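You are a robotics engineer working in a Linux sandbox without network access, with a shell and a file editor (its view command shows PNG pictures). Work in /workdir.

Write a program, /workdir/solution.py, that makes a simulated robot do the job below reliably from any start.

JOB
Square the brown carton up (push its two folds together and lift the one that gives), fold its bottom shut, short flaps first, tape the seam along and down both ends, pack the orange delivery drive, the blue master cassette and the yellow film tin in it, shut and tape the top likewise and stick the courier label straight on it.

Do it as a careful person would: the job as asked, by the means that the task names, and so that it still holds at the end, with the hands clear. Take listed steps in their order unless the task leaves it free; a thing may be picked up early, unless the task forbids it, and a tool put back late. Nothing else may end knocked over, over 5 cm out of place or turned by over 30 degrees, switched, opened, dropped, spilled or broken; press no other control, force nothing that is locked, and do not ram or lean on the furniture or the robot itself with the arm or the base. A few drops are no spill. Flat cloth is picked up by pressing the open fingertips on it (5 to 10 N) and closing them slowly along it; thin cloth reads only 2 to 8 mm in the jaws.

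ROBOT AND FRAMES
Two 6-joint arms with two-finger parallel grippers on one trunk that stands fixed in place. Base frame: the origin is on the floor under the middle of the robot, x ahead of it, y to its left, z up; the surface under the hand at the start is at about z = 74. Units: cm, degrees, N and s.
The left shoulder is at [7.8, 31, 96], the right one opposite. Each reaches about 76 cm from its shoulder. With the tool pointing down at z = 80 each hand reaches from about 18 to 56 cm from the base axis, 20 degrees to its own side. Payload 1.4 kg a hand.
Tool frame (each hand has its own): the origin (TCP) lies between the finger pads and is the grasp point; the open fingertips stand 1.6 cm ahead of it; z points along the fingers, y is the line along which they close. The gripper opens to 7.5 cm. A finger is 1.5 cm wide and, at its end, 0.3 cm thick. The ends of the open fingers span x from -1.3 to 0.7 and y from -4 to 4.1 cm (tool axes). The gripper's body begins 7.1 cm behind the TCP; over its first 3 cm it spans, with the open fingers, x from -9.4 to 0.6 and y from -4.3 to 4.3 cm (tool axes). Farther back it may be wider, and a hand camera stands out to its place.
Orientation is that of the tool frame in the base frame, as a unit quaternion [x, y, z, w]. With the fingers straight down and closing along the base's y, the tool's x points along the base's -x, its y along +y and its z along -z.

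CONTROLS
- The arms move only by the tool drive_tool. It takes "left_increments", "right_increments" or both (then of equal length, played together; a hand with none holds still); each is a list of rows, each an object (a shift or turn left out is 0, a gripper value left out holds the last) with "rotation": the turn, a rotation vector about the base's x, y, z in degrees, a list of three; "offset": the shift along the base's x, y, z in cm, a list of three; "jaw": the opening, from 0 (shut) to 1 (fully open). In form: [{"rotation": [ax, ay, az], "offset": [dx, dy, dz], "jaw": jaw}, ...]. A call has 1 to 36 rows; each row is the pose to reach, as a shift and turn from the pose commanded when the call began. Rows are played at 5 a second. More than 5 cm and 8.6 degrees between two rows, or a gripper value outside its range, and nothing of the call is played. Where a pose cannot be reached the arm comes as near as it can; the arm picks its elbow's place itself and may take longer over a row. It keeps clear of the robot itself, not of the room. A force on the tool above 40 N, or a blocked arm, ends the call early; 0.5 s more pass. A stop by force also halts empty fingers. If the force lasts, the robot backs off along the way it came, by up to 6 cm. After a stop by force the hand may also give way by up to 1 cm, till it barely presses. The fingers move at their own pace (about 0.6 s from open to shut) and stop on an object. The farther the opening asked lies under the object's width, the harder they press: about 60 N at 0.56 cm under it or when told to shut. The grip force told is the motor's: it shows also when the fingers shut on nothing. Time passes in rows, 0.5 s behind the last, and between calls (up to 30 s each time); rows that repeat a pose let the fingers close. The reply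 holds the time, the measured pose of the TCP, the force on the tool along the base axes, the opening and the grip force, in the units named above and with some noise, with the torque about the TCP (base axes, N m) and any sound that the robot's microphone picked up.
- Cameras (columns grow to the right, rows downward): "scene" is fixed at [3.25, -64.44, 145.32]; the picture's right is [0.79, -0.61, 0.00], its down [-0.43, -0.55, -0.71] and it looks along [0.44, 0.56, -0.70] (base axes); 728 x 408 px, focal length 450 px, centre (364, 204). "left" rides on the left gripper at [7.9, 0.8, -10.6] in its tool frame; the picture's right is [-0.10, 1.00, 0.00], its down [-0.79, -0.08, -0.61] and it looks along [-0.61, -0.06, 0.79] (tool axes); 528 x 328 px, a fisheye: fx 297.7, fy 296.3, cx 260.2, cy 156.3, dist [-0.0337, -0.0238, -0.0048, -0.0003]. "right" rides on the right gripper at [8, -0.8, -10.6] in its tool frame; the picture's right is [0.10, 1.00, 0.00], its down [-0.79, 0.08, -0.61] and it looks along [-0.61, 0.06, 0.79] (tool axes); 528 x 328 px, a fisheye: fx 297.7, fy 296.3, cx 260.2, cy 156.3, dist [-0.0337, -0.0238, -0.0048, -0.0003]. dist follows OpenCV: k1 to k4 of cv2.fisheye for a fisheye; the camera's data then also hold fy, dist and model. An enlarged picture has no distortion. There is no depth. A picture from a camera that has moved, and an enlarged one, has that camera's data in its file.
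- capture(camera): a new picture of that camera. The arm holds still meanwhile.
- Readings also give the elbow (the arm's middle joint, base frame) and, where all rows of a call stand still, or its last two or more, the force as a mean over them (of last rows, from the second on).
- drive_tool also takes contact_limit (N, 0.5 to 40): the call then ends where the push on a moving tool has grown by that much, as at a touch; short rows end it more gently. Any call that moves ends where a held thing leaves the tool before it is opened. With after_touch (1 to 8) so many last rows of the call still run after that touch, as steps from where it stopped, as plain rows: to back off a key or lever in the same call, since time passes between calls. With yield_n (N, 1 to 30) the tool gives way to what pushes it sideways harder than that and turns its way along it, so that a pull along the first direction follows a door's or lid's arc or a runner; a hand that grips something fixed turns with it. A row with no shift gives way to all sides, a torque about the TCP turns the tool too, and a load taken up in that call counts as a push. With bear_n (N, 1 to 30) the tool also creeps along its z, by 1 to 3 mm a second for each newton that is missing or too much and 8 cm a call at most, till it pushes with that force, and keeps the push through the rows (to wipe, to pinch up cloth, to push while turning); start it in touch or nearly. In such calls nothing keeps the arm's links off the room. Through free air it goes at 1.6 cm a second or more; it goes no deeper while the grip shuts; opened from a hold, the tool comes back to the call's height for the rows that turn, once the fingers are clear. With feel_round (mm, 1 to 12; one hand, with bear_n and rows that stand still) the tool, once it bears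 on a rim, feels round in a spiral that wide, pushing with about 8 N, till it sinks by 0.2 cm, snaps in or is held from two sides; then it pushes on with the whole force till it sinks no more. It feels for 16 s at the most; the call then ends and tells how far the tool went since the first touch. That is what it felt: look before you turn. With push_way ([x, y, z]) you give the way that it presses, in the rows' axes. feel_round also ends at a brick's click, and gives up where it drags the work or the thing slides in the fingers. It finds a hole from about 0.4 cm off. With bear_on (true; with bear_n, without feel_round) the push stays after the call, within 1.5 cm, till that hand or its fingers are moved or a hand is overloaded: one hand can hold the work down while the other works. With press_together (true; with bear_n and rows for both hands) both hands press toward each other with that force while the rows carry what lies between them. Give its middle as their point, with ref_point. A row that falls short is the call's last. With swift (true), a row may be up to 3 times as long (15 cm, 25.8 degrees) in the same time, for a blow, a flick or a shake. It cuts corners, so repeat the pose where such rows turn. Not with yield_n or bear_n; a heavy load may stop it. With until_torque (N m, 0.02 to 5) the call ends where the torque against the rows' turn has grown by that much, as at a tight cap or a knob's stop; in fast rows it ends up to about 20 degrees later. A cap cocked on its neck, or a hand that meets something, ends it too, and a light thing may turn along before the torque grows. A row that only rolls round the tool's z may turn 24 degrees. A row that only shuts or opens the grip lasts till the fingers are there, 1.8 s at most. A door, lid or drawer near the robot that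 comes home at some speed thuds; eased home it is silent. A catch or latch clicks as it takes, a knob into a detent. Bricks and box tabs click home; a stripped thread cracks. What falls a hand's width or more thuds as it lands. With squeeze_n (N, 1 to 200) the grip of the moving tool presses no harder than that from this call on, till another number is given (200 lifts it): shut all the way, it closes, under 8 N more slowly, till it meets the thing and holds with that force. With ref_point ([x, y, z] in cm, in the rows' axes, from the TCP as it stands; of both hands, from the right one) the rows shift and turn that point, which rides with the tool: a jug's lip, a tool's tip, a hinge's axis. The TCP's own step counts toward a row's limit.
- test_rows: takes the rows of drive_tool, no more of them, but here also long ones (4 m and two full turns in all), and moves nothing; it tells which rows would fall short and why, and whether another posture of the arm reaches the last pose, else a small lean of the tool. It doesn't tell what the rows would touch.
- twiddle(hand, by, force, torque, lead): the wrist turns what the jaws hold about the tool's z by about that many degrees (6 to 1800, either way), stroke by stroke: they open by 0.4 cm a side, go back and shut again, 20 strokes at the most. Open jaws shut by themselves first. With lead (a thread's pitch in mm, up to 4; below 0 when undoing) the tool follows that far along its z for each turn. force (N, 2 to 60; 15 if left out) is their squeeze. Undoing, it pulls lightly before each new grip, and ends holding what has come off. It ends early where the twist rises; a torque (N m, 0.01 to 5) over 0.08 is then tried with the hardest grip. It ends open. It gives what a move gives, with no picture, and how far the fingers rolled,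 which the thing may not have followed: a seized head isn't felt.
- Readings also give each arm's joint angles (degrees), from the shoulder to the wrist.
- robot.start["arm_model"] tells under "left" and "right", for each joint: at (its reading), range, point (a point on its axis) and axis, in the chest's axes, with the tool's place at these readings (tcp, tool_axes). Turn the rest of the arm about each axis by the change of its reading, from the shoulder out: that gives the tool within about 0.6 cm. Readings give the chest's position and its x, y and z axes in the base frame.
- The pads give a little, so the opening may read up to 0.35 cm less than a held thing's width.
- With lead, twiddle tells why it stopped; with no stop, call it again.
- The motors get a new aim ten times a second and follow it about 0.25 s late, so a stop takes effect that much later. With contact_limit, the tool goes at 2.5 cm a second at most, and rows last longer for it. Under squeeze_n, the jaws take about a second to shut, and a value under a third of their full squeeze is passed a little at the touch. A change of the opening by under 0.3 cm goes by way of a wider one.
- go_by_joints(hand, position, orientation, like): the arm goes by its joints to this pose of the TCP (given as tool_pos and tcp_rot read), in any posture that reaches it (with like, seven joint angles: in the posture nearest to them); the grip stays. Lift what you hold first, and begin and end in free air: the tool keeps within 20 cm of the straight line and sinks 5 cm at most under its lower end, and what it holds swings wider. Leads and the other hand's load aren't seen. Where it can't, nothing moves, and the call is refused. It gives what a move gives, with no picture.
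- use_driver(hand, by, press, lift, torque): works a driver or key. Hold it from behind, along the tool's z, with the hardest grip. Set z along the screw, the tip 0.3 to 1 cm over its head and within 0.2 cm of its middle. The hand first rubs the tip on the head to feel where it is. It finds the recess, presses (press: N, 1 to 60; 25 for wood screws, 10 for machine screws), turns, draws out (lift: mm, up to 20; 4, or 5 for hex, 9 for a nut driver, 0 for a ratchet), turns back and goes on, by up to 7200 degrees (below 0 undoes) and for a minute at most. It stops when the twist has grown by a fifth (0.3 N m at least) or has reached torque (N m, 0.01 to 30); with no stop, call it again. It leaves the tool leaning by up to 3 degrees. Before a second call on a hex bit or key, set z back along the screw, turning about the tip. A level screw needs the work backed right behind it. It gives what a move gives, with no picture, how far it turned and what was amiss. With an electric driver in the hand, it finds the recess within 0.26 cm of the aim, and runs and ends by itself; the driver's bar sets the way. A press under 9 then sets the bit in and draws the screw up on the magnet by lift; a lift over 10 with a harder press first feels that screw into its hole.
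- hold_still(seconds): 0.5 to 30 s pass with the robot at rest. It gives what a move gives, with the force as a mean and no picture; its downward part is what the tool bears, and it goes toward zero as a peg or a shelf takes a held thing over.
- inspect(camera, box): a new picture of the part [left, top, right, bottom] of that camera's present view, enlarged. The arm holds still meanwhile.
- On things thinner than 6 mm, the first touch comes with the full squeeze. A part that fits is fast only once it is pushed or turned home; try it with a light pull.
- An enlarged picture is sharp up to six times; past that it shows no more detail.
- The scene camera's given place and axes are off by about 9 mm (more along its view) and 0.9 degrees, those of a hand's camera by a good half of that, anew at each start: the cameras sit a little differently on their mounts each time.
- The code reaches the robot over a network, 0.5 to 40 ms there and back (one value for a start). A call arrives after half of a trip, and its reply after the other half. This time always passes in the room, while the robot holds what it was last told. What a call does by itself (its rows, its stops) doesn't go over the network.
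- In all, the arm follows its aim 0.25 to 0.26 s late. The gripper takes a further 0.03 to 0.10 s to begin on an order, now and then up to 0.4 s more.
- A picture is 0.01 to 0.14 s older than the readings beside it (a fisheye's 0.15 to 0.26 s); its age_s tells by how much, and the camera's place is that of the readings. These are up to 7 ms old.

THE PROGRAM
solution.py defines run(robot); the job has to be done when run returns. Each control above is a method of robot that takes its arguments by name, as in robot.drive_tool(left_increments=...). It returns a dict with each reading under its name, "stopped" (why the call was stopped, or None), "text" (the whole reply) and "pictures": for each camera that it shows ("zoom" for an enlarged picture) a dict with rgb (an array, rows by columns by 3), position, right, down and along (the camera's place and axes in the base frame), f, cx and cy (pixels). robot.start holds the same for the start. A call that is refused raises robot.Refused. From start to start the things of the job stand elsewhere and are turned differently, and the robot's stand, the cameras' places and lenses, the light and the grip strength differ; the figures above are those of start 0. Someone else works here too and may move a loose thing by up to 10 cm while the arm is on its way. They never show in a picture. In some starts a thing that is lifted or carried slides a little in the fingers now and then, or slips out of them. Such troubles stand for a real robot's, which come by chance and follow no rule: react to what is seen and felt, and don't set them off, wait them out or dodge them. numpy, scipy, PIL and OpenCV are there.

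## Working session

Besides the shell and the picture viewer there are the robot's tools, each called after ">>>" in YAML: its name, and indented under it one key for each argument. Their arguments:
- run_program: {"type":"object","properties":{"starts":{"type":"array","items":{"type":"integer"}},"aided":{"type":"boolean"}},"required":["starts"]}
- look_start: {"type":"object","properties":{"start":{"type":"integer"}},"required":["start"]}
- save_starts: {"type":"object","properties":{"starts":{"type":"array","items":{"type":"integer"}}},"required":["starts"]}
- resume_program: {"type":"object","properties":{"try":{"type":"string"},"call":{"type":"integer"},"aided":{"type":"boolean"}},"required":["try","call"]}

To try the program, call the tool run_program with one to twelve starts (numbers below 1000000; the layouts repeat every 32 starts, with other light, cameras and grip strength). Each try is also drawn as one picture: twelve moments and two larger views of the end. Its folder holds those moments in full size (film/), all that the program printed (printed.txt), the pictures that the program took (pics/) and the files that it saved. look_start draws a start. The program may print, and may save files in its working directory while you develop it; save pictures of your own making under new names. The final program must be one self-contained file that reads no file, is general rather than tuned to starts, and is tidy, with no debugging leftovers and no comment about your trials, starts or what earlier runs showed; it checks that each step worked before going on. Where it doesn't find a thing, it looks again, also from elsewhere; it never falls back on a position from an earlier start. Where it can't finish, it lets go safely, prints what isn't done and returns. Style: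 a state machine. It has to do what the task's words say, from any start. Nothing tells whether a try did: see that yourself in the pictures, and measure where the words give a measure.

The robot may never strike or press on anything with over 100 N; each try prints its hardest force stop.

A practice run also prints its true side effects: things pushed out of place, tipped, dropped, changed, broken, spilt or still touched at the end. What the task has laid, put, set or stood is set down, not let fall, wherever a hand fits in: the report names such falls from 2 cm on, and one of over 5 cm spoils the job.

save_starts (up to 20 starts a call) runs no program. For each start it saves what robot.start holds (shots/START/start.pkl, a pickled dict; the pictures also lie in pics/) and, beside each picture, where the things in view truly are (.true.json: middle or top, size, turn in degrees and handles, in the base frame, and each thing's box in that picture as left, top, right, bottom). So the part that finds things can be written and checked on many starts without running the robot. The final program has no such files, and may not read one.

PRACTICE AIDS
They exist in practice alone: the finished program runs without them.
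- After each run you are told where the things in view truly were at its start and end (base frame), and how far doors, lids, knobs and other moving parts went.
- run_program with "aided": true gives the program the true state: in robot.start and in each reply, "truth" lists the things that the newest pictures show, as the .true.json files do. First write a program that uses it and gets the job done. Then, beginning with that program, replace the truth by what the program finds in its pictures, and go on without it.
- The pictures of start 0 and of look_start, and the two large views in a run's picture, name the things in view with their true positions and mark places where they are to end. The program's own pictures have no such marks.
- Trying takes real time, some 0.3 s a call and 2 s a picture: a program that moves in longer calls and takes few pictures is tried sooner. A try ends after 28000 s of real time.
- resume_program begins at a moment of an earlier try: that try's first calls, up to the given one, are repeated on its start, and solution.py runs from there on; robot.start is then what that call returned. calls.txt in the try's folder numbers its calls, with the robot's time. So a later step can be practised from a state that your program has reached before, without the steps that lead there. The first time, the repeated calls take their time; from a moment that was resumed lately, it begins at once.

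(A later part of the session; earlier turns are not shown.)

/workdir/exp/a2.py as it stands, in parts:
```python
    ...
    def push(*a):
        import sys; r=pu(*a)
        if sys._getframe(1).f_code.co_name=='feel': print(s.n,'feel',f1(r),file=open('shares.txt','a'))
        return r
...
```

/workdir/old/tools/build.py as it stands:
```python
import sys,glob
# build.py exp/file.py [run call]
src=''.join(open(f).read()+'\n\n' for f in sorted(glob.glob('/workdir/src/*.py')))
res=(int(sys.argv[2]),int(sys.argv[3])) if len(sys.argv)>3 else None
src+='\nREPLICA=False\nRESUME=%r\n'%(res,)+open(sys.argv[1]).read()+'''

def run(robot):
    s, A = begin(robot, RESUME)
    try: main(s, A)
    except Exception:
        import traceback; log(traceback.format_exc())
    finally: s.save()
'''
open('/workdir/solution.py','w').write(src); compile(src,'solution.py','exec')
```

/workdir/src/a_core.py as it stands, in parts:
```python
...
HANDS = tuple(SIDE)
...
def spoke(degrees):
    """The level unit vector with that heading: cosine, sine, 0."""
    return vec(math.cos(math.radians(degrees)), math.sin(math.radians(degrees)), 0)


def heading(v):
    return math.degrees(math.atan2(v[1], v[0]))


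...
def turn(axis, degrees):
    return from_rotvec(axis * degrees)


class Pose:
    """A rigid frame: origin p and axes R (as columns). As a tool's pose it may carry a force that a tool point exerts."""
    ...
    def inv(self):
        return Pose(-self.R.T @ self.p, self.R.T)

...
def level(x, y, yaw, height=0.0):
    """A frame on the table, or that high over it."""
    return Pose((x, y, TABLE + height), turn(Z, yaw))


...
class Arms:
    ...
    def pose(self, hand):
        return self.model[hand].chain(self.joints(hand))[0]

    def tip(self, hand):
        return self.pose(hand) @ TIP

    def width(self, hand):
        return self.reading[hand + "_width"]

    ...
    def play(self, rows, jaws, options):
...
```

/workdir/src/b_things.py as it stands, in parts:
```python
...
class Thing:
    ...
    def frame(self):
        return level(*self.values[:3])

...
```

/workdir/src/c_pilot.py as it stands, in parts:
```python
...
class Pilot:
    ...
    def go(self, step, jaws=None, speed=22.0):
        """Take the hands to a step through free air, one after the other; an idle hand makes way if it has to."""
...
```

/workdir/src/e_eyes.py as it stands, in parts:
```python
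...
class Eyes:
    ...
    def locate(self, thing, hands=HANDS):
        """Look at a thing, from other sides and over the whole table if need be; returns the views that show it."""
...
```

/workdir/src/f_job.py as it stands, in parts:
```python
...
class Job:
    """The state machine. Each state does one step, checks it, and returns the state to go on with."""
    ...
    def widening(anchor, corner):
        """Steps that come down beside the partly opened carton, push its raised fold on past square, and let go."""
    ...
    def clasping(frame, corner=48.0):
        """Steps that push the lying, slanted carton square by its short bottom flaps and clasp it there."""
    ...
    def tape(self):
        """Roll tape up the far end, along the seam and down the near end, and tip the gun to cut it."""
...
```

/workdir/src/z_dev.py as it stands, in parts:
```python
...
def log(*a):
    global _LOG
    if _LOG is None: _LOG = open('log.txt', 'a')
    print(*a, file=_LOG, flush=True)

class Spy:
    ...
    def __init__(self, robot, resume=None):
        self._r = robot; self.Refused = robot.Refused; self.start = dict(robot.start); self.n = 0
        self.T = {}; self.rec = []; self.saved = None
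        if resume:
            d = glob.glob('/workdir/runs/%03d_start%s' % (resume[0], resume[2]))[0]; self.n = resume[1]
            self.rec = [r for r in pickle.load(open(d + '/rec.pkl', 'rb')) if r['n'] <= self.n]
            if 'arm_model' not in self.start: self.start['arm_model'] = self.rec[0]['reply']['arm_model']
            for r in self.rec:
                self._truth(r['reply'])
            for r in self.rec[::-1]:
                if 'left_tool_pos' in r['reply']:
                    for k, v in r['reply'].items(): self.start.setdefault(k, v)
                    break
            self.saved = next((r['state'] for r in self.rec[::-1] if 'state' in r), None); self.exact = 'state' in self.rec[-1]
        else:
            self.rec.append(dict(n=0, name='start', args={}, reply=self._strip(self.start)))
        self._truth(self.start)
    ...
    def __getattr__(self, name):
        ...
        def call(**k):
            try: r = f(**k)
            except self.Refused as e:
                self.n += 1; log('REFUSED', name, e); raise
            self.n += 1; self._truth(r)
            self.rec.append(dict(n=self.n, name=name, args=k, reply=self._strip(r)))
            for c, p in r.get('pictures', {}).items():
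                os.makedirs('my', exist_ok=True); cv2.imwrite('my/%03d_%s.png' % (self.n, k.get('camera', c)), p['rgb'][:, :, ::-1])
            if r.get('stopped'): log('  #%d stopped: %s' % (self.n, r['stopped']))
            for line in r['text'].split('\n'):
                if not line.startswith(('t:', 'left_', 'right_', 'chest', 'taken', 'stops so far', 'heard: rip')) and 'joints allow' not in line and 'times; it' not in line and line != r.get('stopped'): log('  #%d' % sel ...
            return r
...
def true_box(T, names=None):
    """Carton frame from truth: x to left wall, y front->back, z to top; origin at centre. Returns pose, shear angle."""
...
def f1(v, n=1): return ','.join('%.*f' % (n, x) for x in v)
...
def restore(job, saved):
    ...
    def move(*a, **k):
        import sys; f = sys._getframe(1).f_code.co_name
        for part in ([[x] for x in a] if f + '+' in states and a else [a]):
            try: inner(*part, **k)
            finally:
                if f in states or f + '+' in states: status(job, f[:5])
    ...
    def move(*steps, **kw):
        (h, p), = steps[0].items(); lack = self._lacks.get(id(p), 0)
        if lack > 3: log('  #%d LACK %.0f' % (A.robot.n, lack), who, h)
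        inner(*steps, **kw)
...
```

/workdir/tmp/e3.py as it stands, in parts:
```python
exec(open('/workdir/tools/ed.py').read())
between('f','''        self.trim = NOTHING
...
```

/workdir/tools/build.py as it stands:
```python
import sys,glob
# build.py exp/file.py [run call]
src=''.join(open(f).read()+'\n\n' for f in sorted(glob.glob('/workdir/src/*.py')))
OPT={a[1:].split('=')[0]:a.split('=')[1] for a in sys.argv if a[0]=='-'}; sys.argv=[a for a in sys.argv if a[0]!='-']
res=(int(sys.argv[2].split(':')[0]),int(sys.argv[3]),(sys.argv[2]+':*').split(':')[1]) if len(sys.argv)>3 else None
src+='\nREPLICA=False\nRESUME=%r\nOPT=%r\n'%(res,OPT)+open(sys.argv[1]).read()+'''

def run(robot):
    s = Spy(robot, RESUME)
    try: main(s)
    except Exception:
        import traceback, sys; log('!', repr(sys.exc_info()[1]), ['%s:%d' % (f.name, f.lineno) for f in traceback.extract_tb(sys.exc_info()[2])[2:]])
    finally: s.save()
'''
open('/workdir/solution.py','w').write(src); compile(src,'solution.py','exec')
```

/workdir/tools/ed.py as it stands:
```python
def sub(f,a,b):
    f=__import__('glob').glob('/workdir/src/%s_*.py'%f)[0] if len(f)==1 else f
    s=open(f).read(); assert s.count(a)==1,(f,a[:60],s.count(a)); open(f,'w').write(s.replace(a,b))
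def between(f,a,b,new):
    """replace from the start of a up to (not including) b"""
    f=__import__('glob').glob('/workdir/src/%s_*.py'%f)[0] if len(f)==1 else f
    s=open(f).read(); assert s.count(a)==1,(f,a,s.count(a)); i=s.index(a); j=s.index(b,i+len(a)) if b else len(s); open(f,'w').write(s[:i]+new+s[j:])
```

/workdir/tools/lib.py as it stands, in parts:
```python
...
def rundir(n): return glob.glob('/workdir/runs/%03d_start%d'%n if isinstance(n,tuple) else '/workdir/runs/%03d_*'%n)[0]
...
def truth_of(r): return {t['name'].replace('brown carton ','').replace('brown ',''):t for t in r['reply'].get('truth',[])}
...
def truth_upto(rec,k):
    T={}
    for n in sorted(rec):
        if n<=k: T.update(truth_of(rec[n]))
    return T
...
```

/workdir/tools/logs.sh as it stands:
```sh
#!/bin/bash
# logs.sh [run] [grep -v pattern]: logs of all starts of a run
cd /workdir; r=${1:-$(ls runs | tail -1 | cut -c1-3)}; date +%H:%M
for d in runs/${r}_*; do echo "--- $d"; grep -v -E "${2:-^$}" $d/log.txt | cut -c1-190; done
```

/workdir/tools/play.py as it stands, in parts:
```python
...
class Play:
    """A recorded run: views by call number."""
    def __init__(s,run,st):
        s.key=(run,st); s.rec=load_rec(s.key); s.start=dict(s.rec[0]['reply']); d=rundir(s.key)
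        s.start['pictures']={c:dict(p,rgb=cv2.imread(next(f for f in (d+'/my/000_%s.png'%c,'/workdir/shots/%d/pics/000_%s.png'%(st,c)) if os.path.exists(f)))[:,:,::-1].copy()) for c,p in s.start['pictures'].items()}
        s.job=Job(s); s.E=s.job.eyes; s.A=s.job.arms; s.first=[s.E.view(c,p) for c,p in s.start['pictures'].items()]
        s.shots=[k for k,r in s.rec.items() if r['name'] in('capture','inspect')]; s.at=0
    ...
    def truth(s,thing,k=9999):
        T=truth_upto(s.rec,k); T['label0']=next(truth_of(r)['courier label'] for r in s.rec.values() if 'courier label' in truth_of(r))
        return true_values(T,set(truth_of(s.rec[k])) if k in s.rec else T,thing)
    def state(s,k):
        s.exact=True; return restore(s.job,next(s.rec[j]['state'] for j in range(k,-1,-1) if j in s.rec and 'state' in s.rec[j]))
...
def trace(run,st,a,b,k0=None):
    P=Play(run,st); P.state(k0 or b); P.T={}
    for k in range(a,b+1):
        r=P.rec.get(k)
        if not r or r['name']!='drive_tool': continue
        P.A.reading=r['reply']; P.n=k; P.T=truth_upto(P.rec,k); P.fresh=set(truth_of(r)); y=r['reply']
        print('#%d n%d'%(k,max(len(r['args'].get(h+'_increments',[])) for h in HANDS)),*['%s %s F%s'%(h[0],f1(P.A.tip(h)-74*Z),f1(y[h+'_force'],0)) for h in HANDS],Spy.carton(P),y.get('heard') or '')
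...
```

```bash
cd /workdir
for s in 32 36 38 40; do echo "--- $s"; grep -v -E 'ROOM|heard: snap|  front|LACK|== (survey|plan|turn_gun|clear)' runs/074_start$s/log.txt | cut -c1-150 | head -9; done; for s in 33 34 35 37 39 41 42 43; do echo "--- $s"; grep '^!' runs/074_start$s/log.txt | cut -c1-130 ; done
```

```text
--- 32
#119 t143 == lay_out  box 42.9,-10.1,74.6 y-1 r0 p90 th2
!! #141 square_up: the carton did not open
#141 t175     box 42.9,-12.6,74.6 y1 r0 p90 th2
#171 t206 == lay_out  box 42.9,-9.6,74.6 y-0 r0 p90 th2
!! #193 square_up: the carton did not open
#193 t238     box 42.7,-12.1,74.6 y1 r0 p90 th2
#223 t271 == lay_out  box 43.1,-9.7,74.6 y0 r0 p90 th2
!! #245 square_up: the carton did not open
#245 t303     box 43.0,-12.3,74.6 y1 r0 p90 th2
--- 36
#132 t149 == lay_out  box 45.3,-9.0,74.6 y1 r0 p90 th2
!! #155 square_up: the carton did not open
#155 t185     box 45.4,-11.9,74.6 y3 r0 p90 th2
#186 t217 == lay_out  box 44.7,-9.4,74.6 y1 r0 p90 th2
!! #209 square_up: the carton did not open
#209 t253     box 44.7,-12.3,74.6 y3 r0 p90 th2
#239 t284 == lay_out  box 44.7,-9.6,74.6 y0 r0 p90 th2
#257 t315 == square_up R[-10.1,18.0,-11.7] F-0,-1,0 w7.5|  box 44.4,-9.5,78.8 y-0 r-0 p90 th43
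  #270 see carton NO 0.25 err -5.2,-2.5,-0.3,-21.1
--- 38
#95 t105 == lay_out  box 45.3,-10.1,74.6 y1 r0 p90 th2
#112 t134 == square_up L[10.7,13.7,-9.0] F0,-0,0 w7.5| R[-9.4,17.7,-11.8] F-0,1,-0 w7.5|  box 45.2,-9.7,78.9 y1 r-0 p90 th44
  #125 see carton NO 0.16 err -8.0,0.2,-5.4,11.7
  #132 see carton NO 0.06 err -0.6,-0.1,-18.9,-42.5
  #139 see carton NO 0.28 err -5.5,-1.1,-0.2,-14.1
  #159 see carton NO 0.19 err -7.5,-4.5,-0.6,13.4
  #167 see carton NO 0.06 err -5.3,1.7,-29.0,-7.0
!! #167 stand_up: the carton was not found
#167 t202     box 49.3,-2.1,78.4 y11 r0 p90 th39 bot 1/1/0/0
--- 40
  #44 see feeder  0.41 err 0.5,-0.2,2.2
  #95 see tin  0.46 err 2.0,0.5,-0.0
  #98 see tin  0.42 err 4.0,1.3,-0.0
  #101 see tin NO 0.18 err 3.5,1.1,0.0
#146 t175 == lay_out  box 47.4,-7.6,74.6 y-0 r0 p90 th2
!! #168 square_up: the carton did not open
#168 t207     box 47.4,-10.6,74.6 y2 r0 p90 th2
#198 t238 == lay_out  box 46.5,-7.6,74.6 y1 r0 p90 th2
!! #221 square_up: the carton did not open
--- 33
!! #432 tape: the tape did not take on the far end
!! #495 tape: the tape gun's roller does not show over the seam
!! #524 long_flaps: a pose was out of reach
!! #545 short_flaps: a pose was out of reach
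!! #547 recover: a pose was out of reach
!! #560 short_flaps: a pose was out of reach
!! #561 Not done: short_flaps and the steps after it.
--- 34
!! #153 square_up: the carton did not open
--- 35
--- 37
!! #433 short_flaps: the carton was not found
!! #438 recover: a pose was out of reach
!! #442 recover: a pose was out of reach
!! #445 recover: a pose was out of reach
!! #445 Not done: short_flaps and the steps after it.
--- 39
!! #141 square_up: the carton did not open
!! #193 square_up: the carton did not open
!! #294 stand_up: the carton was not found
!! #345 recover: the carton was not found
!! #396 recover: the carton was not found
!! #447 recover: the carton was not found
!! #447 Not done: stand_up and the steps after it.
--- 41
!! #129 square_up: the carton did not open
!! #181 square_up: the carton did not open
!! #282 stand_up: the carton was not found
!! #335 recover: the carton was not found
!! #388 recover: the carton was not found
!! #441 recover: the carton was not found
!! #441 Not done: stand_up and the steps after it.
--- 42
!! #142 square_up: the carton did not open
!! #194 square_up: the carton did not open
!! #297 stand_up: the carton was not found
!! #350 recover: the carton was not found
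!! #403 recover: the carton was not found
!! #456 recover: the carton was not found
!! #456 Not done: stand_up and the steps after it.
--- 43
!! #131 square_up: the carton did not open
!! #183 square_up: the carton did not open
!! #343 tape: the tape gun is held up
!! #393 tape: stopped in row 13 (right hand): the held thing left the tool; the commanded pose is now the measured one
!! #449 take_gun: the tape gun was not found
!! #450 Not done: take_gun and the steps after it.
```

```bash
cd /workdir && grep -h "== square_up" runs/074_*/log.txt | sed 's/[LR]\[[^|]*|//g' | cut -c1-80; cat > tmp/t1.py <<'EOF'
exec(open('/workdir/tools/play.py').read())
trace(74,32,120,135); print(); trace(74,38,96,120,112)
EOF
python3 tmp/t1.py | cut -c1-150
```

```text
#125 t158 == square_up    box 42.2,-9.4,78.9 y-1 r0 p90 th44
#202 t247 == square_up    box 42.6,-13.5,78.9 y-1 r0 p90 th44
#188 t219 == square_up   box 44.6,-10.1,79.0 y1 r0 p90 th45
#257 t315 == square_up   box 44.4,-9.5,78.8 y-0 r-0 p90 th43
#137 t162 == square_up   box 45.4,-7.3,78.9 y1 r0 p90 th43
#112 t134 == square_up    box 45.2,-9.7,78.9 y1 r-0 p90 th44
#241 t288 == square_up   box 44.7,-8.2,78.8 y0 r0 p90 th43
#229 t277 == square_up   box 44.6,-8.0,78.8 y-1 r0 p90 th43
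#242 t293 == square_up   box 40.1,-14.6,78.9 y-1 r0 p90 th43
#230 t284 == square_up   box 45.2,-9.6,78.8 y-1 r-0 p90 th43Traceback (most recent call last):
  File "/workdir/tmp/t1.py", line 2, in <module>
    trace(74,32,120,135); print(); trace(74,38,96,120,112)
    ~~~~~^^^^^^^^^^^^^^^
  File "<string>", line 30, in trace
  File "<string>", line 6, in __init__
StopIteration
```

```bash
cd /workdir && ls runs/074_start32 runs/074_start32/pics | head -24 | tr '\n' ' '; du -sh runs; df -h /workdir | tail -1; python3 - <<'EOF'
exec(open('/workdir/tools/ed.py').read())
sub('/workdir/tools/play.py',"(d+'/my/000_%s.png'%c,","(d+'/my/000_%s.png'%c,d+'/pics/000_%s.png'%c,")
sub('z',"""            self.rec.append(dict(n=0,""","""            os.makedirs('my', exist_ok=True)
            for c, p in self.start.get('pictures', {}).items():
                if 'rgb' in p: cv2.imwrite('my/000_%s.png' % c, p['rgb'][:, :, ::-1])
            self.rec.append(dict(n=0,""")
EOF
python3 tmp/t1.py | cut -c1-150
```

```text
runs/074_start32: calls.txt film film.png log.txt my pics printed.txt rec.pkl shares.txt solution.py  runs/074_start32/pics: 000_left.json 000_left.png 000_right.json 000_right.png 000_scene.json 000_scene.png 004_left.json 004_left.png 005_right.json 005_right.png 008_scene.json 3.1G	runs
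/dev/vda        252G  4.5G   77G   6% /
#120 n6 l 44.0,7.5,4.4 F-2,0,1 r 25.8,-18.2,19.2 F-0,-0,-0 box 42.9,-10.1,74.6 y-1 r0 p90 th2 
#121 n6 l 44.0,7.4,4.4 F-3,1,1 r 41.6,-28.8,4.8 F-4,1,1 box 42.9,-10.1,74.6 y-1 r0 p90 th2 
#122 n4 l 43.8,7.6,-0.0 F2,-2,3 r 41.5,-29.1,0.7 F-2,-0,5 box 42.9,-10.1,74.6 y-1 r0 p90 th2 
#123 n8 l 43.7,5.0,-0.0 F-4,9,4 r 41.3,-28.5,0.8 F2,-6,3 box 43.0,-11.2,74.6 y-1 r0 p90 th2 
#124 n8 l 43.7,5.0,0.1 F-0,3,3 r 41.2,-28.5,0.8 F1,-5,3 box 43.0,-11.2,74.6 y-1 r0 p90 th2 
#125 n9 l 43.4,4.6,0.1 F-0,0,2 r 40.4,-25.8,7.8 F-1,-2,-0 box 43.0,-11.6,74.6 y-1 r0 p90 th2 
#126 n4 l 42.9,3.7,0.3 F0,1,2 r 40.2,-24.8,8.3 F1,-0,-0 box 42.9,-12.6,74.6 y1 r0 p90 th2 
#127 n28 l 43.6,5.0,2.9 F1,-0,-2 r 41.0,-27.4,11.6 F0,1,-1 box 42.9,-12.6,74.6 y1 r0 p90 th2 
#128 n8 l 35.1,0.7,18.7 F-3,4,-2 r 41.1,-27.4,11.6 F-0,0,-1 box 42.9,-12.6,74.6 y1 r0 p90 th2 
#129 n7 l 35.2,0.6,18.8 F-1,0,-0 r 30.7,-19.7,23.0 F-0,-0,-2 box 42.9,-12.6,74.6 y1 r0 p90 th2 
#135 n5 l 39.0,12.5,19.4 F3,-1,1 r 30.7,-19.7,23.0 F-0,1,-0 box 42.9,-12.6,74.6 y1 r0 p90 th2 

#96 n6 l 44.7,7.9,4.5 F-0,-1,1 r 27.5,-17.3,19.3 F1,-0,-0 box 45.3,-10.1,74.6 y1 r0 p90 th2 
#97 n6 l 44.6,7.9,4.4 F-1,0,0 r 44.3,-28.4,4.9 F-4,1,0 box 45.3,-10.1,74.6 y1 r0 p90 th2 
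#98 n4 l 44.5,8.0,0.1 F-0,-0,2 r 43.9,-28.7,0.7 F-0,-0,3 box 45.3,-10.1,74.6 y1 r0 p90 th2 
#99 n8 l 44.4,5.0,0.1 F-3,7,3 r 43.8,-28.1,0.8 F4,-5,1 box 45.5,-11.5,74.6 y2 r0 p90 th2 
#100 n8 l 44.4,5.1,0.2 F1,2,2 r 43.7,-28.1,0.7 F0,-5,4 box 45.5,-11.3,74.6 y2 r0 p90 th2 
#101 n9 l 44.4,5.1,0.2 F-0,3,3 r 43.4,-27.2,7.3 F-1,-4,-1 box 45.3,-11.0,77.8 y1 r-11 p91 th2 
#102 n4 l 44.4,5.0,0.2 F0,6,5 r 43.4,-27.0,7.6 F-1,-6,2 box 45.4,-10.9,78.0 y1 r-12 p91 th2 
#103 n4 l 44.3,4.9,0.2 F-1,8,5 r 43.4,-26.9,7.6 F1,-9,2 box 45.3,-10.9,78.0 y1 r-11 p91 th5 
#104 n4 l 44.3,4.8,0.2 F-0,10,4 r 43.1,-24.8,8.6 F0,-9,4 box 45.2,-9.9,78.6 y1 r0 p90 th40 
#105 n28 l 44.4,5.1,3.0 F4,-1,-2 r 43.7,-27.2,11.9 F-4,0,-1 box 45.2,-9.7,78.9 y1 r-0 p90 th44 
#106 n9 l 36.1,0.7,18.7 F-3,2,-2 r 43.8,-27.2,11.9 F-1,1,0 box 45.2,-9.7,78.9 y1 r-0 p90 th44 
#107 n6 l 36.1,0.7,18.8 F0,1,-0 r 32.0,-19.1,23.1 F2,1,-0 box 45.2,-9.7,78.9 y1 r-0 p90 th44 
#113 n9 l 37.5,3.8,7.2 F-2,1,2 r 32.0,-19.0,23.0 F2,0,1 box 45.2,-9.7,78.9 y1 r-0 p90 th44 
#114 n8 l 37.5,3.9,7.2 F-1,1,2 r 36.2,-28.5,7.3 F0,0,2 box 45.2,-9.7,78.9 y1 r-0 p90 th44 
#115 n30 l 37.4,5.2,6.3 F0,1,0 r 35.3,-13.5,10.9 F-4,0,2 box 46.0,-4.3,83.2 y2 r-17 p90 th50 bot 3/3/0/0 
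#116 n19 l 38.3,6.0,23.0 F-1,-1,-1 r 40.3,-11.7,23.9 F-0,-0,-0 box 49.3,-2.1,78.4 y11 r0 p90 th39 bot 1/1/0/0 
#117 n14 l 41.0,3.7,14.7 F-1,-0,-0 r 43.4,-9.5,15.2 F-3,-1,-0 box 49.3,-2.1,78.4 y11 r0 p90 th39 bot 1/1/0/0 
#118 n9 l 41.9,11.6,20.8 F-4,0,-2 r 44.5,-17.4,21.4 F-1,-0,-2 box 49.3,-2.1,78.4 y11 r0 p90 th39 bot 1/1/0/0 
#119 n6 l 30.6,8.5,24.7 F2,-1,1 r 44.5,-17.3,21.4 F1,-1,-0 box 49.3,-2.1,78.4 y11 r0 p90 th39 bot 1/1/0/0 
#120 n6 l 30.6,8.5,24.7 F0,-1,0 r 27.6,-13.2,25.1 F2,1,1 box 49.3,-2.1,78.4 y11 r0 p90 th39 bot 1/1/0/0 
```

```bash
cd /workdir && cat > tools/pp.py <<'EOF'
# pp.py run starts: pop attempts
import sys,re
exec(open('/workdir/tools/play.py').read())
run=int(sys.argv[1])
for st in map(int,sys.argv[2:]):
    P=Play(run,st); out=[]
    for k0 in map(int,re.findall(r'#(\d+) t\d+ == lay_out',open(rundir((run,st))+'/log.txt').read())):
        P.state(k0); prev=None
        for k in range(k0+1,k0+12):
            r=P.rec.get(k)
            if not r or r['name']!='drive_tool': continue
            P.A.reading=r['reply']; B,th=true_box(truth_upto(P.rec,k),set(truth_of(r)))
            l,rt=P.A.tip('left'),P.A.tip('right'); F=level(*B.p[:2],heading(B.R[:,0])-90).inv()
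            if prev and rt[2]>79: print(st,k,prev,'-> roll %.0f'%math.degrees(math.asin(B.R[2,0]))); break
            if rt[2]<75.5: prev='w%.2f L%s R%s Fy %.0f %.0f tilt %.0f'%(P.A.width('right'),f1(F@l),f1(F@rt),P.A.push('left')[1],P.A.push('right')[1],math.degrees(math.asin(P.A.pose('right').R[1,2])))
EOF
python3 tools/pp.py 71 0 1 3 4 9; python3 tools/pp.py 74 32 33 34 35 36 37 38 39 40 41
```

```text
0 111 w0.92 L1.0,16.0,0.2 R-1.3,-17.1,0.7 Fy 49 -44 tilt 30 -> roll -11
1 99 w1.03 L1.3,16.0,-0.0 R-0.4,-16.6,0.5 Fy 51 -41 tilt 30 -> roll -10
3 182 w1.01 L1.3,17.2,0.3 R-1.0,-19.3,1.2 Fy 36 -38 tilt 29 -> roll 0
3 212 w1.40 L1.5,16.5,-0.0 R-1.2,-17.6,1.3 Fy 44 -40 tilt 29 -> roll -11
4 111 w1.01 L-0.6,16.4,0.0 R-1.1,-17.1,0.8 Fy 44 -40 tilt 30 -> roll -11
9 110 w0.94 L0.5,16.1,0.4 R-1.0,-17.2,0.7 Fy 44 -39 tilt 30 -> roll -11
32 125 w1.04 L0.3,16.2,0.1 R-1.3,-17.3,0.8 Fy 47 -45 tilt 30 -> roll 0
32 177 w1.43 L0.4,16.2,0.1 R-1.4,-17.5,0.8 Fy 49 -44 tilt 29 -> roll 0
32 229 w0.81 L0.4,16.2,0.1 R-1.5,-17.2,0.7 Fy 48 -44 tilt 29 -> roll 0
32 281 w0.88 L0.4,16.2,0.1 R-1.1,-17.3,0.8 Fy 50 -44 tilt 30 -> roll 0
33 113 w0.92 L0.6,15.9,0.1 R-0.2,-16.6,0.5 Fy 46 -45 tilt 31 -> roll -11
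34 137 w0.99 L-1.4,16.7,0.0 R0.3,-16.9,0.6 Fy 49 -36 tilt 30 -> roll 0
34 190 w1.43 L-1.4,16.7,0.0 R0.1,-17.1,0.7 Fy 43 -39 tilt 30 -> roll -12
35 176 w0.99 L1.1,16.8,0.0 R-1.4,-17.3,1.0 Fy 46 -40 tilt 31 -> roll -11
36 138 w1.07 L-1.2,16.1,0.2 R-1.2,-17.1,0.8 Fy 44 -40 tilt 30 -> roll 0
36 192 w1.37 L-0.9,16.2,0.3 R-1.2,-17.3,0.9 Fy 50 -38 tilt 29 -> roll 0
36 245 w0.63 L-1.3,16.1,0.2 R-1.5,-16.9,0.7 Fy 50 -40 tilt 29 -> roll -12
37 126 w1.01 L-0.7,16.0,0.1 R-0.9,-16.8,0.6 Fy 44 -41 tilt 31 -> roll -12
38 101 w1.05 L-0.6,16.4,0.2 R-2.2,-16.7,0.7 Fy 46 -41 tilt 30 -> roll -11
39 125 w0.97 L-1.0,16.0,-0.1 R-1.6,-16.4,0.8 Fy 46 -42 tilt 30 -> roll 0
39 177 w1.35 L-0.9,16.0,0.0 R-1.7,-16.4,0.9 Fy 49 -41 tilt 29 -> roll 0
39 229 w0.65 L-0.7,16.1,-0.0 R-1.7,-16.2,0.7 Fy 49 -43 tilt 29 -> roll -12
40 152 w0.95 L-0.9,16.2,0.1 R-0.5,-16.8,0.7 Fy 44 -37 tilt 30 -> roll 0
40 204 w1.39 L-0.8,16.3,0.1 R-0.5,-17.0,0.9 Fy 48 -37 tilt 29 -> roll 0
40 257 w0.71 L-1.2,16.2,0.2 R-0.6,-16.8,0.7 Fy 49 -37 tilt 29 -> roll 0
40 309 w0.99 L-0.9,16.2,0.1 R-0.8,-16.8,0.7 Fy 47 -37 tilt 29 -> roll 0
41 113 w1.01 L-0.2,16.2,0.4 R-0.9,-17.2,0.9 Fy 44 -40 tilt 30 -> roll 0
41 165 w1.33 L-0.0,16.3,0.4 R-0.8,-17.4,0.9 Fy 47 -41 tilt 29 -> roll 0
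41 217 w0.70 L-0.2,16.2,0.5 R-1.2,-17.2,0.8 Fy 45 -43 tilt 29 -> roll -11
```

```bash
cd /workdir && cat > tools/cl.py <<'EOF'
# cl.py run starts: clasp attempts
import sys,re
exec(open('/workdir/tools/play.py').read())
run=int(sys.argv[1])
for st in map(int,sys.argv[2:]):
    P=Play(run,st)
    for k0 in map(int,re.findall(r'#(\d+) t\d+ == square_up',open(rundir((run,st))+'/log.txt').read())):
        P.state(k0); c=P.job.carton; out=['err',f1(c.values-P.truth(c,k0))]; F=(c.frame@Pose(R=turn(Z,-90))).inv()
        ks=[k for k in range(k0+1,k0+8) if k in P.rec and P.rec[k]['name']=='drive_tool']; j=next(k for k in ks if len(P.rec[k]['args'])>1)
        for k in (j-1,j,j+1):
            r=P.rec[k]; P.A.reading=r['reply']; B,th=true_box(truth_upto(P.rec,k),set(truth_of(r)))
            if k<j: out+=['near x',f1([(F@P.A.tip(h))[0] for h in HANDS])]
            else: out+=['|']+[h[0]+f1((B.inv()@P.A.tip(h))[1:]) for h in HANDS]+['th%.0f'%th]
        print(st,*out)
EOF
python3 tools/cl.py 71 0 1 3 4 9; python3 tools/cl.py 74 33 34 35 37 43 36 38 39 41 42; cat tools/su.py | head -20; ls exp; cat exp/r3.py | head -30
```

```text
0 err 0.3,0.1,0.1,-0.0 near x -7.1,-9.5 | l-0.5,-7.5 r3.1,-9.4 th89 | l1.2,-8.9 r1.4,-8.8 th79
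1 err 0.8,0.2,-0.4,1.2 near x -7.0,-8.3 | l-0.8,-6.8 r3.0,-7.9 th90 | l1.2,-8.0 r3.1,-8.1 th84
3 err 0.7,0.2,-1.1,0.5 near x -6.5,-9.0 | l-0.0,-6.4 r4.0,-8.7 th87 | l2.6,-8.0 r2.1,-8.3 th79
4 err 0.2,-0.0,0.2,-0.3 near x -8.3,-8.8 | l-0.3,-8.6 r3.4,-8.7 th90 | l0.0,-8.5 r1.9,-7.8 th81
9 err 0.6,-0.2,-0.7,-0.1 near x -7.7,-8.8 | l-0.2,-7.5 r3.3,-8.7 th90 | l0.5,-8.5 r2.2,-7.9 th82
33 err 0.8,0.0,-0.9,0.8 near x -7.1,-8.4 | l-0.4,-6.7 r3.1,-8.0 th89 | l1.5,-8.3 r3.2,-7.8 th81
34 err 0.0,-0.1,0.2,0.5 near x -8.2,-7.5 | l-0.6,-8.5 r2.8,-8.4 th89 | l-0.5,-8.3 r2.9,-8.6 th80
35 err 0.5,0.5,-0.8,-0.0 near x -6.6,-8.7 | l-0.8,-6.5 r3.1,-9.7 th88 | l2.1,-8.6 r1.0,-9.3 th76
37 err 0.3,-0.2,-0.2,0.2 near x -8.0,-8.7 | l-0.3,-8.6 r3.1,-8.7 th85 | l0.4,-8.9 r2.0,-8.2 th78
43 err -0.4,-0.4,-0.2,0.3 near x -9.1,-7.9 | l-0.3,-10.1 r3.4,-8.2 th88 | l-1.6,-9.3 r3.2,-7.9 th79
36 err -0.0,-0.3,-0.3,0.1 near x -8.0,-8.5 | l0.5,-8.9 r-0.8,-10.1 th48 | l19.1,-8.9 r19.6,-8.9 th38
38 err 0.2,0.2,-0.1,0.6 near x -7.7,-9.4 | l0.1,-8.2 r-1.0,-11.0 th50 | l18.5,-9.3 r19.5,-10.6 th39
39 err 0.1,0.2,0.0,0.6 near x -8.0,-9.4 | l0.2,-8.7 r-0.7,-10.9 th50 | l18.8,-9.5 r19.8,-9.4 th39
41 err 0.2,0.0,-0.2,-0.4 near x -6.7,-8.4 | l0.3,-7.7 r-1.2,-9.7 th49 | l19.0,-8.6 r19.8,-8.2 th38
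42 err 0.3,0.2,-0.2,-0.6 near x -7.4,-9.1 | l-0.1,-7.7 r-0.8,-11.0 th49 | l18.5,-7.0 r19.7,-8.2 th39
exec(open('/workdir/tools/play.py').read())
import re
def su(run,st,a=None,n=9):
    P=Play(run,st); L=open(rundir((run,st))+'/log.txt').read()
    a=a or int(re.findall(r'#(\d+) t\d+ == square_up',L)[-1]); P.state(a); print('start',st)
    for k in range(a+1,a+n):
        r=P.rec.get(k)
        if not r or r['name']!='drive_tool': continue
        A=P.A
        for h in HANDS:
            if h+'_increments' in r['args']: row=r['args'][h+'_increments'][-1]; A.sent[h]=Pose(A.sent[h].p+row['offset'],from_rotvec(row['rotation'])@A.sent[h].R)
        A.reading=y=r['reply']; P.T=T=truth_upto(P.rec,k); P.fresh=set(truth_of(r))
        B,th=true_box(T,P.fresh); d=spoke(180-th); n_=vec(d[1],-d[0],0); s=''
        for h in HANDS:
            p=B.inv()@A.tip(h)-SIDE[h]*10*X; s+=' %s(a%.1f o%.1f s%.1f F%s)'%(h[0],p@d,SIDE[h]*p@n_-.35,-p[2]-4.45,f1(A.push(h),0))
        if len(r['args'])>1: print('#%d'%k,s,Spy.carton(P))
if __name__=='__main__':
  for k in ((68,4),(68,9),(68,10),(58,5),(58,11)): su(*k)
a1.py
a2.py
p1.py
p2.py
r1.py
r2.py
r3.py
r4.py
s1.py
tp.py
v1.py
x.py
U1,U2=float(OPT['a']),float(OPT['b'])
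def main(s):
    job=Job(s); E=job.eyes; R=s._r; lay=R.lay; m=R.m
    def measure(thing,hands=None): thing.values=true_values(s.T,s.fresh,thing)
    for t in all_things(job): measure(t)
    E.front=lay['table'][0]; job.plan(); OUT.clear(); E.locate=measure
    for k,t in enumerate(job.items):
        b=m.body(TRUE_NAME[t.name]); R.d.qpos[m.jnt_qposadr[b.jntadr[0]]:][:2]=(.45,.5+.12*k)
    F=job.flat_place@Pose(R.rng.normal(0,.7,3)*(1,1,0),turn(Z,R.rng.normal(0,3)))
    R.put(F@Pose((0,-6.5,.6),np.array([Y,Z,X]).T),2); s.hold_still(seconds=.1)
    for t in all_things(job): measure(t)
    trace_moves(job,OPT.get('t','').split(','))
    job.square_up(); log('!ok%.0f'%job.carton.values[3])
```

```bash
cd /workdir && cat exp/r2.py; echo ----; cat exp/r4.py; grep -n "crease\|'fr'" tools/replica.py | cut -c1-330; cat > tmp/t1.py <<'EOF'
exec(open('/workdir/tools/play.py').read())
trace(71,0,112,116,124); trace(71,9,111,115,124); trace(74,33,114,118,125);trace(74,37,127,131,137)
EOF
python3 tmp/t1.py | cut -c1-120 | grep -v "n[6-9] "
```

```text
exec(open('/workdir/exp/r1.py').read())
_d=Job.drag
def drag(self,item,way):
    s=self.arms.robot; _d(self,item,way); t=s.T[TRUE_NAME[item.name]]
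    log('  drag',item.name,[f1(w[:2],0) for w in way],'->',f1(t['centre'][:2]),'q',f1(self.arms.joints('left'),0))
Job.drag=drag
----
exec(open('/workdir/exp/r3.py').read())
_p=Job.popping
def popping(frame):
    ph=_p(frame); a,(b,c)=ph[3][-1],ph[4]
    mix=lambda a,b,t:{h:a[h].toward(b[h],t) for h in a}
    ph[4]=[b]+[mix(b,c,t) for t in (.25,.5,.75,1)]; return ph
Job.popping=staticmethod(popping)
13:        s.P=P=dict(dict(mu=U(0.9,1.4),tor=U(0.0005,0.0015),fr=U(0.7,1.6),crease=U(0.85,1.2),mass=0.07,mut=U(0.35,0.5)),**P)
27:                body+='<body gravcomp="1"><inertial pos="%s" mass="%g" diaginertia=".001 .001 .001"/><joint name="%s%d" pos="%s" axis="%s" armature="%g" damping="%g" frictionloss="%g" range="%s"/>%s'%(S((p[k]+p[min(k+1,5)])/200),1 if k<3 else .4,h,k,S(p[k]/100),S(M.axes[k]),.03 if k<3 else .003,kv,fl*P['fr'],S(np.radians([M.l
39:            Mf=(0.0205*9/16 if 'flap' in n else 0.0028)*l*P['crease']; s.cre.append((n,Mf)); return '<joint name="%s" axis="%s" stiffness="%g" damping="0.04" armature="2e-4" %s/>'%(n,ax,Mf/math.radians(9),rg or 'range="-2.74 %g"'%(1.58 if l==20 else 2.74))
#112 n4 l 44.0,3.7,0.2 F2,8,3 r 40.4,-28.3,7.3 F-0,-7,1 box 42.7,-11.8,77.9 y-3 r-11 p90 th2 
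#113 n4 l 44.0,3.7,0.2 F-0,9,3 r 40.4,-28.2,7.3 F0,-10,1 box 42.6,-11.8,77.9 y-3 r-10 p89 th6 
#114 n4 l 43.9,3.5,0.2 F0,12,5 r 40.2,-26.6,8.0 F0,-10,4 box 42.6,-11.1,78.3 y-3 r0 p90 th37 
#115 n4 l 43.9,3.5,0.3 F1,13,6 r 40.2,-25.5,9.1 F1,-12,7 box 42.6,-10.6,78.9 y-3 r0 p90 th44 
#116 n28 l 43.9,3.7,2.8 F-1,-0,-0 r 40.7,-28.6,11.5 F-1,0,-2 box 42.6,-10.7,78.9 y-2 r-0 p90 th44 
#111 n4 l 45.2,6.7,0.4 F-1,7,4 r 44.6,-25.8,7.2 F1,-8,0 box 45.3,-9.0,77.8 y1 r-11 p90 th2 
#112 n4 l 45.2,6.6,0.4 F-1,10,5 r 44.6,-25.6,7.4 F0,-9,2 box 45.3,-9.0,77.9 y1 r-10 p90 th5 
#113 n4 l 45.2,6.6,0.4 F-1,11,6 r 44.4,-23.7,8.3 F2,-9,3 box 45.1,-8.1,78.4 y1 r0 p90 th38 
#114 n4 l 45.2,6.5,0.4 F-2,14,6 r 44.3,-22.2,9.7 F1,-10,6 box 45.1,-7.3,79.2 y1 r0 p90 th48 
#115 n28 l 45.2,6.8,3.0 F3,0,-2 r 44.9,-26.0,11.5 F-4,0,-1 box 45.3,-7.8,78.9 y2 r0 p90 th44 
#114 n4 l 43.3,4.7,0.1 F0,7,4 r 42.0,-26.7,7.2 F-1,-7,1 box 42.5,-10.7,77.8 y-1 r-11 p91 th2 
#115 n4 l 43.3,4.7,0.2 F-0,10,4 r 42.0,-26.6,7.2 F-0,-10,2 box 42.5,-10.7,77.8 y-1 r-11 p91 th2 
#116 n4 l 43.1,4.6,0.1 F-1,11,5 r 41.7,-25.0,7.6 F-1,-8,3 box 42.4,-9.9,78.2 y-1 r0 p90 th36 
#117 n4 l 43.1,4.6,0.2 F0,15,6 r 41.8,-23.9,8.9 F0,-12,7 box 42.4,-9.3,78.9 y-1 r0 p90 th44 
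#118 n28 l 43.1,4.8,2.8 F4,-1,-2 r 42.0,-26.8,11.0 F1,-0,-1 box 42.2,-9.3,78.9 y-1 r0 p90 th44 
#127 n4 l 44.4,7.0,0.1 F2,5,1 r 44.9,-24.7,7.3 F0,-8,0 box 45.5,-8.5,78.0 y1 r-12 p91 th2 
#128 n4 l 44.4,6.9,0.1 F-0,8,2 r 44.7,-24.6,7.4 F1,-10,2 box 45.5,-8.5,78.0 y1 r-10 p90 th6 
#129 n4 l 44.3,6.8,0.1 F-0,11,4 r 44.4,-22.6,8.3 F0,-9,4 box 45.3,-7.5,78.5 y0 r0 p90 th40 
#130 n28 l 44.5,7.1,2.9 F4,-0,-2 r 45.1,-25.1,11.6 F-0,0,0 box 45.4,-7.3,78.9 y1 r0 p90 th43 
```

```bash
cd /workdir && cat > exp/x.py <<'EOF'
def main(s):
    job=Job(s); restore(job,s.saved); A=job.arms; c=job.carton
    def say():
        B,th=true_box(s.T,s.fresh); F=level(*(B@(-6.5*spoke(180-th)))[:2],heading(B.R[:,0])-90).inv()
        log('#%d'%s.n,*['%s F%s'%(f1(F@A.tip(h)),f1(A.push(h),0)) for h in HANDS],'th%.0f r%.0f y%.1f'%(th,math.degrees(math.asin(B.R[2,0])),F.p[1]),[s.T[w+' bottom flap']['now'] for w in('left','right')])
    for k in range(2):
        anchor = c.frame @ Pose(11.6 * X, turn(Z, -90))
        over,*steps=job.widening(anchor @ Pose(-0.6 * Y), c.values[3])
        job.pilot.go(over, dict.fromkeys(HANDS, 0))
        for st in steps: A.move(st,speed=6); say()
        job.eyes.locate(c)
    frame = c.frame @ Pose(R=turn(Z, -90)); near, clasp = job.clasping(frame, c.values[3]); job.pilot.go(near[0], dict.fromkeys(HANDS, 0))
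    for st in clasp: A.move(st,speed=4); say()
EOF
python3 tools/build.py exp/x.py 74:38 112
```

```text
(no output)
```

>>> resume_program:
  try: "074_start38"
  call: 112
  aided: true

```text
start 38: the program ran to its end; ended at 195 s after 45 calls; force stops 0; side effects: cc carton left bottom is still touched; cc carton right bottom is still touched; picture: runs/075_start38/film.png
truly, at the start (base frame, cm): brown carton middle [47.1, -2.8, 74.2], turned -85.0 degrees; orange delivery drive middle [34.3, 20.8, 75.0], turned 9.0 degrees; brown carton inside top [42.9, -3.2, 80.8], turned -85.0 degrees; blue master cassette middle [48.5, 30.5, 74.8], turned 48.0 degrees; yellow film tin middle [45.0, 14.4, 75.0], turned 175.0 degrees; courier label middle [62.4, 26.8, 81.5], turned -116.0 degrees; brown carton front bottom flap middle [39.0, -3.5, 74.2], turned to 0.0 degrees (shut 90.0, open 0.0); brown carton left bottom flap middle [39.1, 0.0, 74.8], turned to 0.0 degrees (shut 90.0, open 0.0); brown carton back bottom flap middle [40.2, -16.5, 75.0], turned to 0.0 degrees (shut 90.0, open 0.0); brown carton right bottom flap middle [40.9, -19.9, 74.4], turned to -0.0 degrees (shut 90.0, open 0.0); brown carton left wall middle [46.8, 0.7, 74.8], turned to 2.0 degrees (shut 90.0, open 0.0); brown carton back wall middle [48.3, -15.7, 75.0], turned to 178.0 degrees (shut 90.0, open 0.0); brown carton right wall middle [48.6, -19.3, 74.4], turned to 2.0 degrees (shut 90.0, open 0.0); brown carton left top flap middle [54.5, 1.4, 74.8], turned to 0.0 degrees (shut 90.0, open 0.0); brown carton front top flap middle [55.2, -2.1, 74.2], turned to 0.0 degrees (shut 90.0, open 0.0); brown carton back top flap middle [56.4, -15.0, 75.0], turned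 to 0.0 degrees (shut 90.0, open 0.0)
truly, at the end (base frame, cm): brown carton middle [45.7, -0.6, 74.4], turned -91.0 degrees; orange delivery drive middle [34.3, 20.8, 75.0], turned 9.0 degrees; brown carton inside top [41.3, -0.4, 81.0], turned -91.0 degrees; blue master cassette middle [48.5, 30.5, 74.8], turned 48.0 degrees; yellow film tin middle [46.6, 46.7, 75.0], turned -143.0 degrees; courier label middle [62.4, 26.8, 81.5], turned -116.0 degrees; brown carton left bottom flap middle [37.9, 9.2, 80.8], turned to 7.2 degrees (shut 90.0, open 0.0); brown carton right bottom flap middle [37.7, -10.4, 81.1], turned to 6.7 degrees (shut 90.0, open 0.0); brown carton left wall middle [45.7, 9.5, 80.9], turned to 88.4 degrees (shut 90.0, open 0.0); brown carton right wall middle [45.4, -10.8, 81.2], turned to 88.4 degrees (shut 90.0, open 0.0); brown carton back bottom flap middle [37.3, -0.6, 87.5], turned to 1.5 degrees (shut 90.0, open 0.0); brown carton front bottom flap middle [37.5, -0.5, 74.3], turned to 0.9 degrees (shut 90.0, open 0.0); brown carton back wall middle [45.4, -0.7, 87.8], turned to 91.6 degrees (shut 90.0, open 0.0); brown carton left top flap middle [53.4, 9.5, 81.1], turned to 0.0 degrees (shut 90.0, open 0.0); brown carton right top flap middle [53.2, -10.9, 81.3], turned to -0.0 degrees (shut 90.0, open 0.0); brown carton back top flap middle [53.6, -0.8, 87.9], turned to 0.0 degrees (shut 90.0, open 0.0)
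truly, parts that move: brown carton front bottom flap turns from 90 (shut) to 0 (open) degrees: 0 at the start, 0 to 0.9 on the way, 0.9 at the end; brown carton left bottom flap turns from 90 (shut) to 0 (open) degrees: 0 at the start, 0 to 8.6 on the way, 7.2 at the end; brown carton back bottom flap turns from 90 (shut) to 0 (open) degrees: 0 at the start, 0 to 1.5 on the way, 1.5 at the end; brown carton right bottom flap turns from 90 (shut) to 0 (open) degrees: -0 at the start, -0 to 6.7 on the way, 6.7 at the end; brown carton left wall turns from 90 (shut) to 0 (open) degrees: 2 at the start, 2 to 102.3 on the way, 88.4 at the end; brown carton back wall turns from 90 (shut) to 0 (open) degrees: 178 at the start, 77.7 to 178 on the way, 91.6 at the end; brown carton right wall turns from 90 (shut) to 0 (open) degrees: 2 at the start, 2 to 102.3 on the way, 88.4 at the end; brown carton left top flap turns from 90 (shut) to 0 (open) degrees: 0 at the start, 0 to 0 on the way, 0 at the end
```

```bash
cd /workdir && tools/logs.sh
```

```text
11:31
--- runs/075_start38
#115 -0.3,11.6,0.1 F2,-8,-8 0.1,-20.3,7.2 F0,-0,-1 th40 r0 y4.9 [0.0, 0.1]
#116 -0.0,9.8,0.1 F1,-7,-6 0.2,-19.9,7.2 F-0,3,-1 th40 r0 y4.1 [0.0, 0.1]
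#117 -0.0,9.9,0.1 F1,-7,-6 0.2,-18.1,9.1 F-0,3,-1 th52 r0 y4.1 [0.0, 0.1]
#118 -0.0,9.9,0.1 F1,-6,-6 0.1,-15.1,11.0 F0,3,-3 th68 r0 y4.3 [0.0, 0.1]
#119 0.0,10.0,0.1 F1,-6,-6 0.3,-11.5,11.3 F-0,2,-2 th86 r1 y4.6 [0.0, 0.1]
#120 -0.0,10.0,0.1 F1,-6,-6 0.2,-8.0,11.1 F0,1,-2 th101 r1 y4.8 [0.0, 0.1]
#121 0.0,10.0,0.1 F1,-5,-6 0.0,-15.8,9.7 F0,0,1 th68 r0 y4.2 [0.0, 0.1]
#122 0.0,10.0,0.1 F1,-4,-6 -0.1,-19.9,7.8 F0,0,0 th47 r0 y4.1 [0.0, 0.1]
#123 0.2,12.8,4.5 F-0,1,1 -0.1,-21.8,13.6 F-0,0,1 th47 r-0 y4.3 [0.0, 0.1]
#133 -0.5,11.3,-0.0 F2,-7,-7 -0.0,-20.0,7.6 F0,0,-2 th43 r-0 y2.7 [0.0, 0.1]
#134 -0.5,10.2,0.1 F2,-9,-7 0.1,-19.7,7.6 F0,4,-2 th43 r0 y2.2 [0.0, 0.1]
#135 -0.4,10.3,0.0 F2,-8,-7 -0.0,-17.7,9.5 F1,3,-2 th56 r0 y2.2 [0.0, 0.1]
#136 -0.4,10.3,0.0 F2,-8,-7 -0.0,-14.6,11.2 F1,3,-4 th72 r0 y2.4 [0.0, 0.1]
#137 -0.5,10.4,-0.0 F2,-8,-7 0.1,-10.9,11.3 F0,2,-2 th89 r1 y2.6 [0.0, 0.1]
#138 -0.5,10.4,-0.0 F2,-8,-7 0.1,-7.9,11.1 F-0,1,-2 th102 r1 y2.7 [0.0, 0.1]
#139 -0.4,10.4,-0.0 F2,-6,-7 -0.2,-15.5,9.5 F0,0,2 th70 r0 y2.3 [0.0, 0.1]
#140 -0.4,10.4,0.0 F2,-5,-7 -0.2,-19.6,7.7 F0,-0,1 th49 r-0 y2.1 [0.0, 0.1]
#141 -0.1,12.8,4.6 F-0,1,1 -0.2,-21.7,13.7 F-0,0,1 th49 r-0 y2.2 [0.0, 0.1]
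#151 -7.5,7.6,4.5 F1,-2,-2 -8.3,-19.5,7.3 F-0,-0,0 th49 r-0 y2.1 [0.0, 0.1]
#152 -7.7,6.5,5.1 F1,-3,-1 -8.2,-19.0,7.4 F1,2,-2 th50 r0 y1.2 [3.7, 0.1]
#153 -7.9,6.9,6.1 F0,-3,-1 -8.2,-17.4,8.7 F-1,2,1 th59 r0 y0.3 [4.9, 1.4]
#154 -7.9,8.0,6.6 F0,-4,-2 -8.3,-14.8,9.9 F0,2,-1 th71 r0 y0.3 [7.1, 2.6]
#155 -8.0,9.1,6.8 F0,-3,-2 -8.4,-12.5,10.4 F1,3,-2 th81 r0 y0.2 [7.9, 3.2]
#156 -8.1,10.4,6.6 F-0,-4,-3 -8.5,-10.0,10.5 F1,3,-3 th92 r-0 y0.2 [8.6, 4.0]
#157 -8.2,10.2,6.3 F-0,-3,-2 -8.5,-9.9,10.1 F-0,3,-0 th88 r-1 y0.0 [7.2, 6.7]
```

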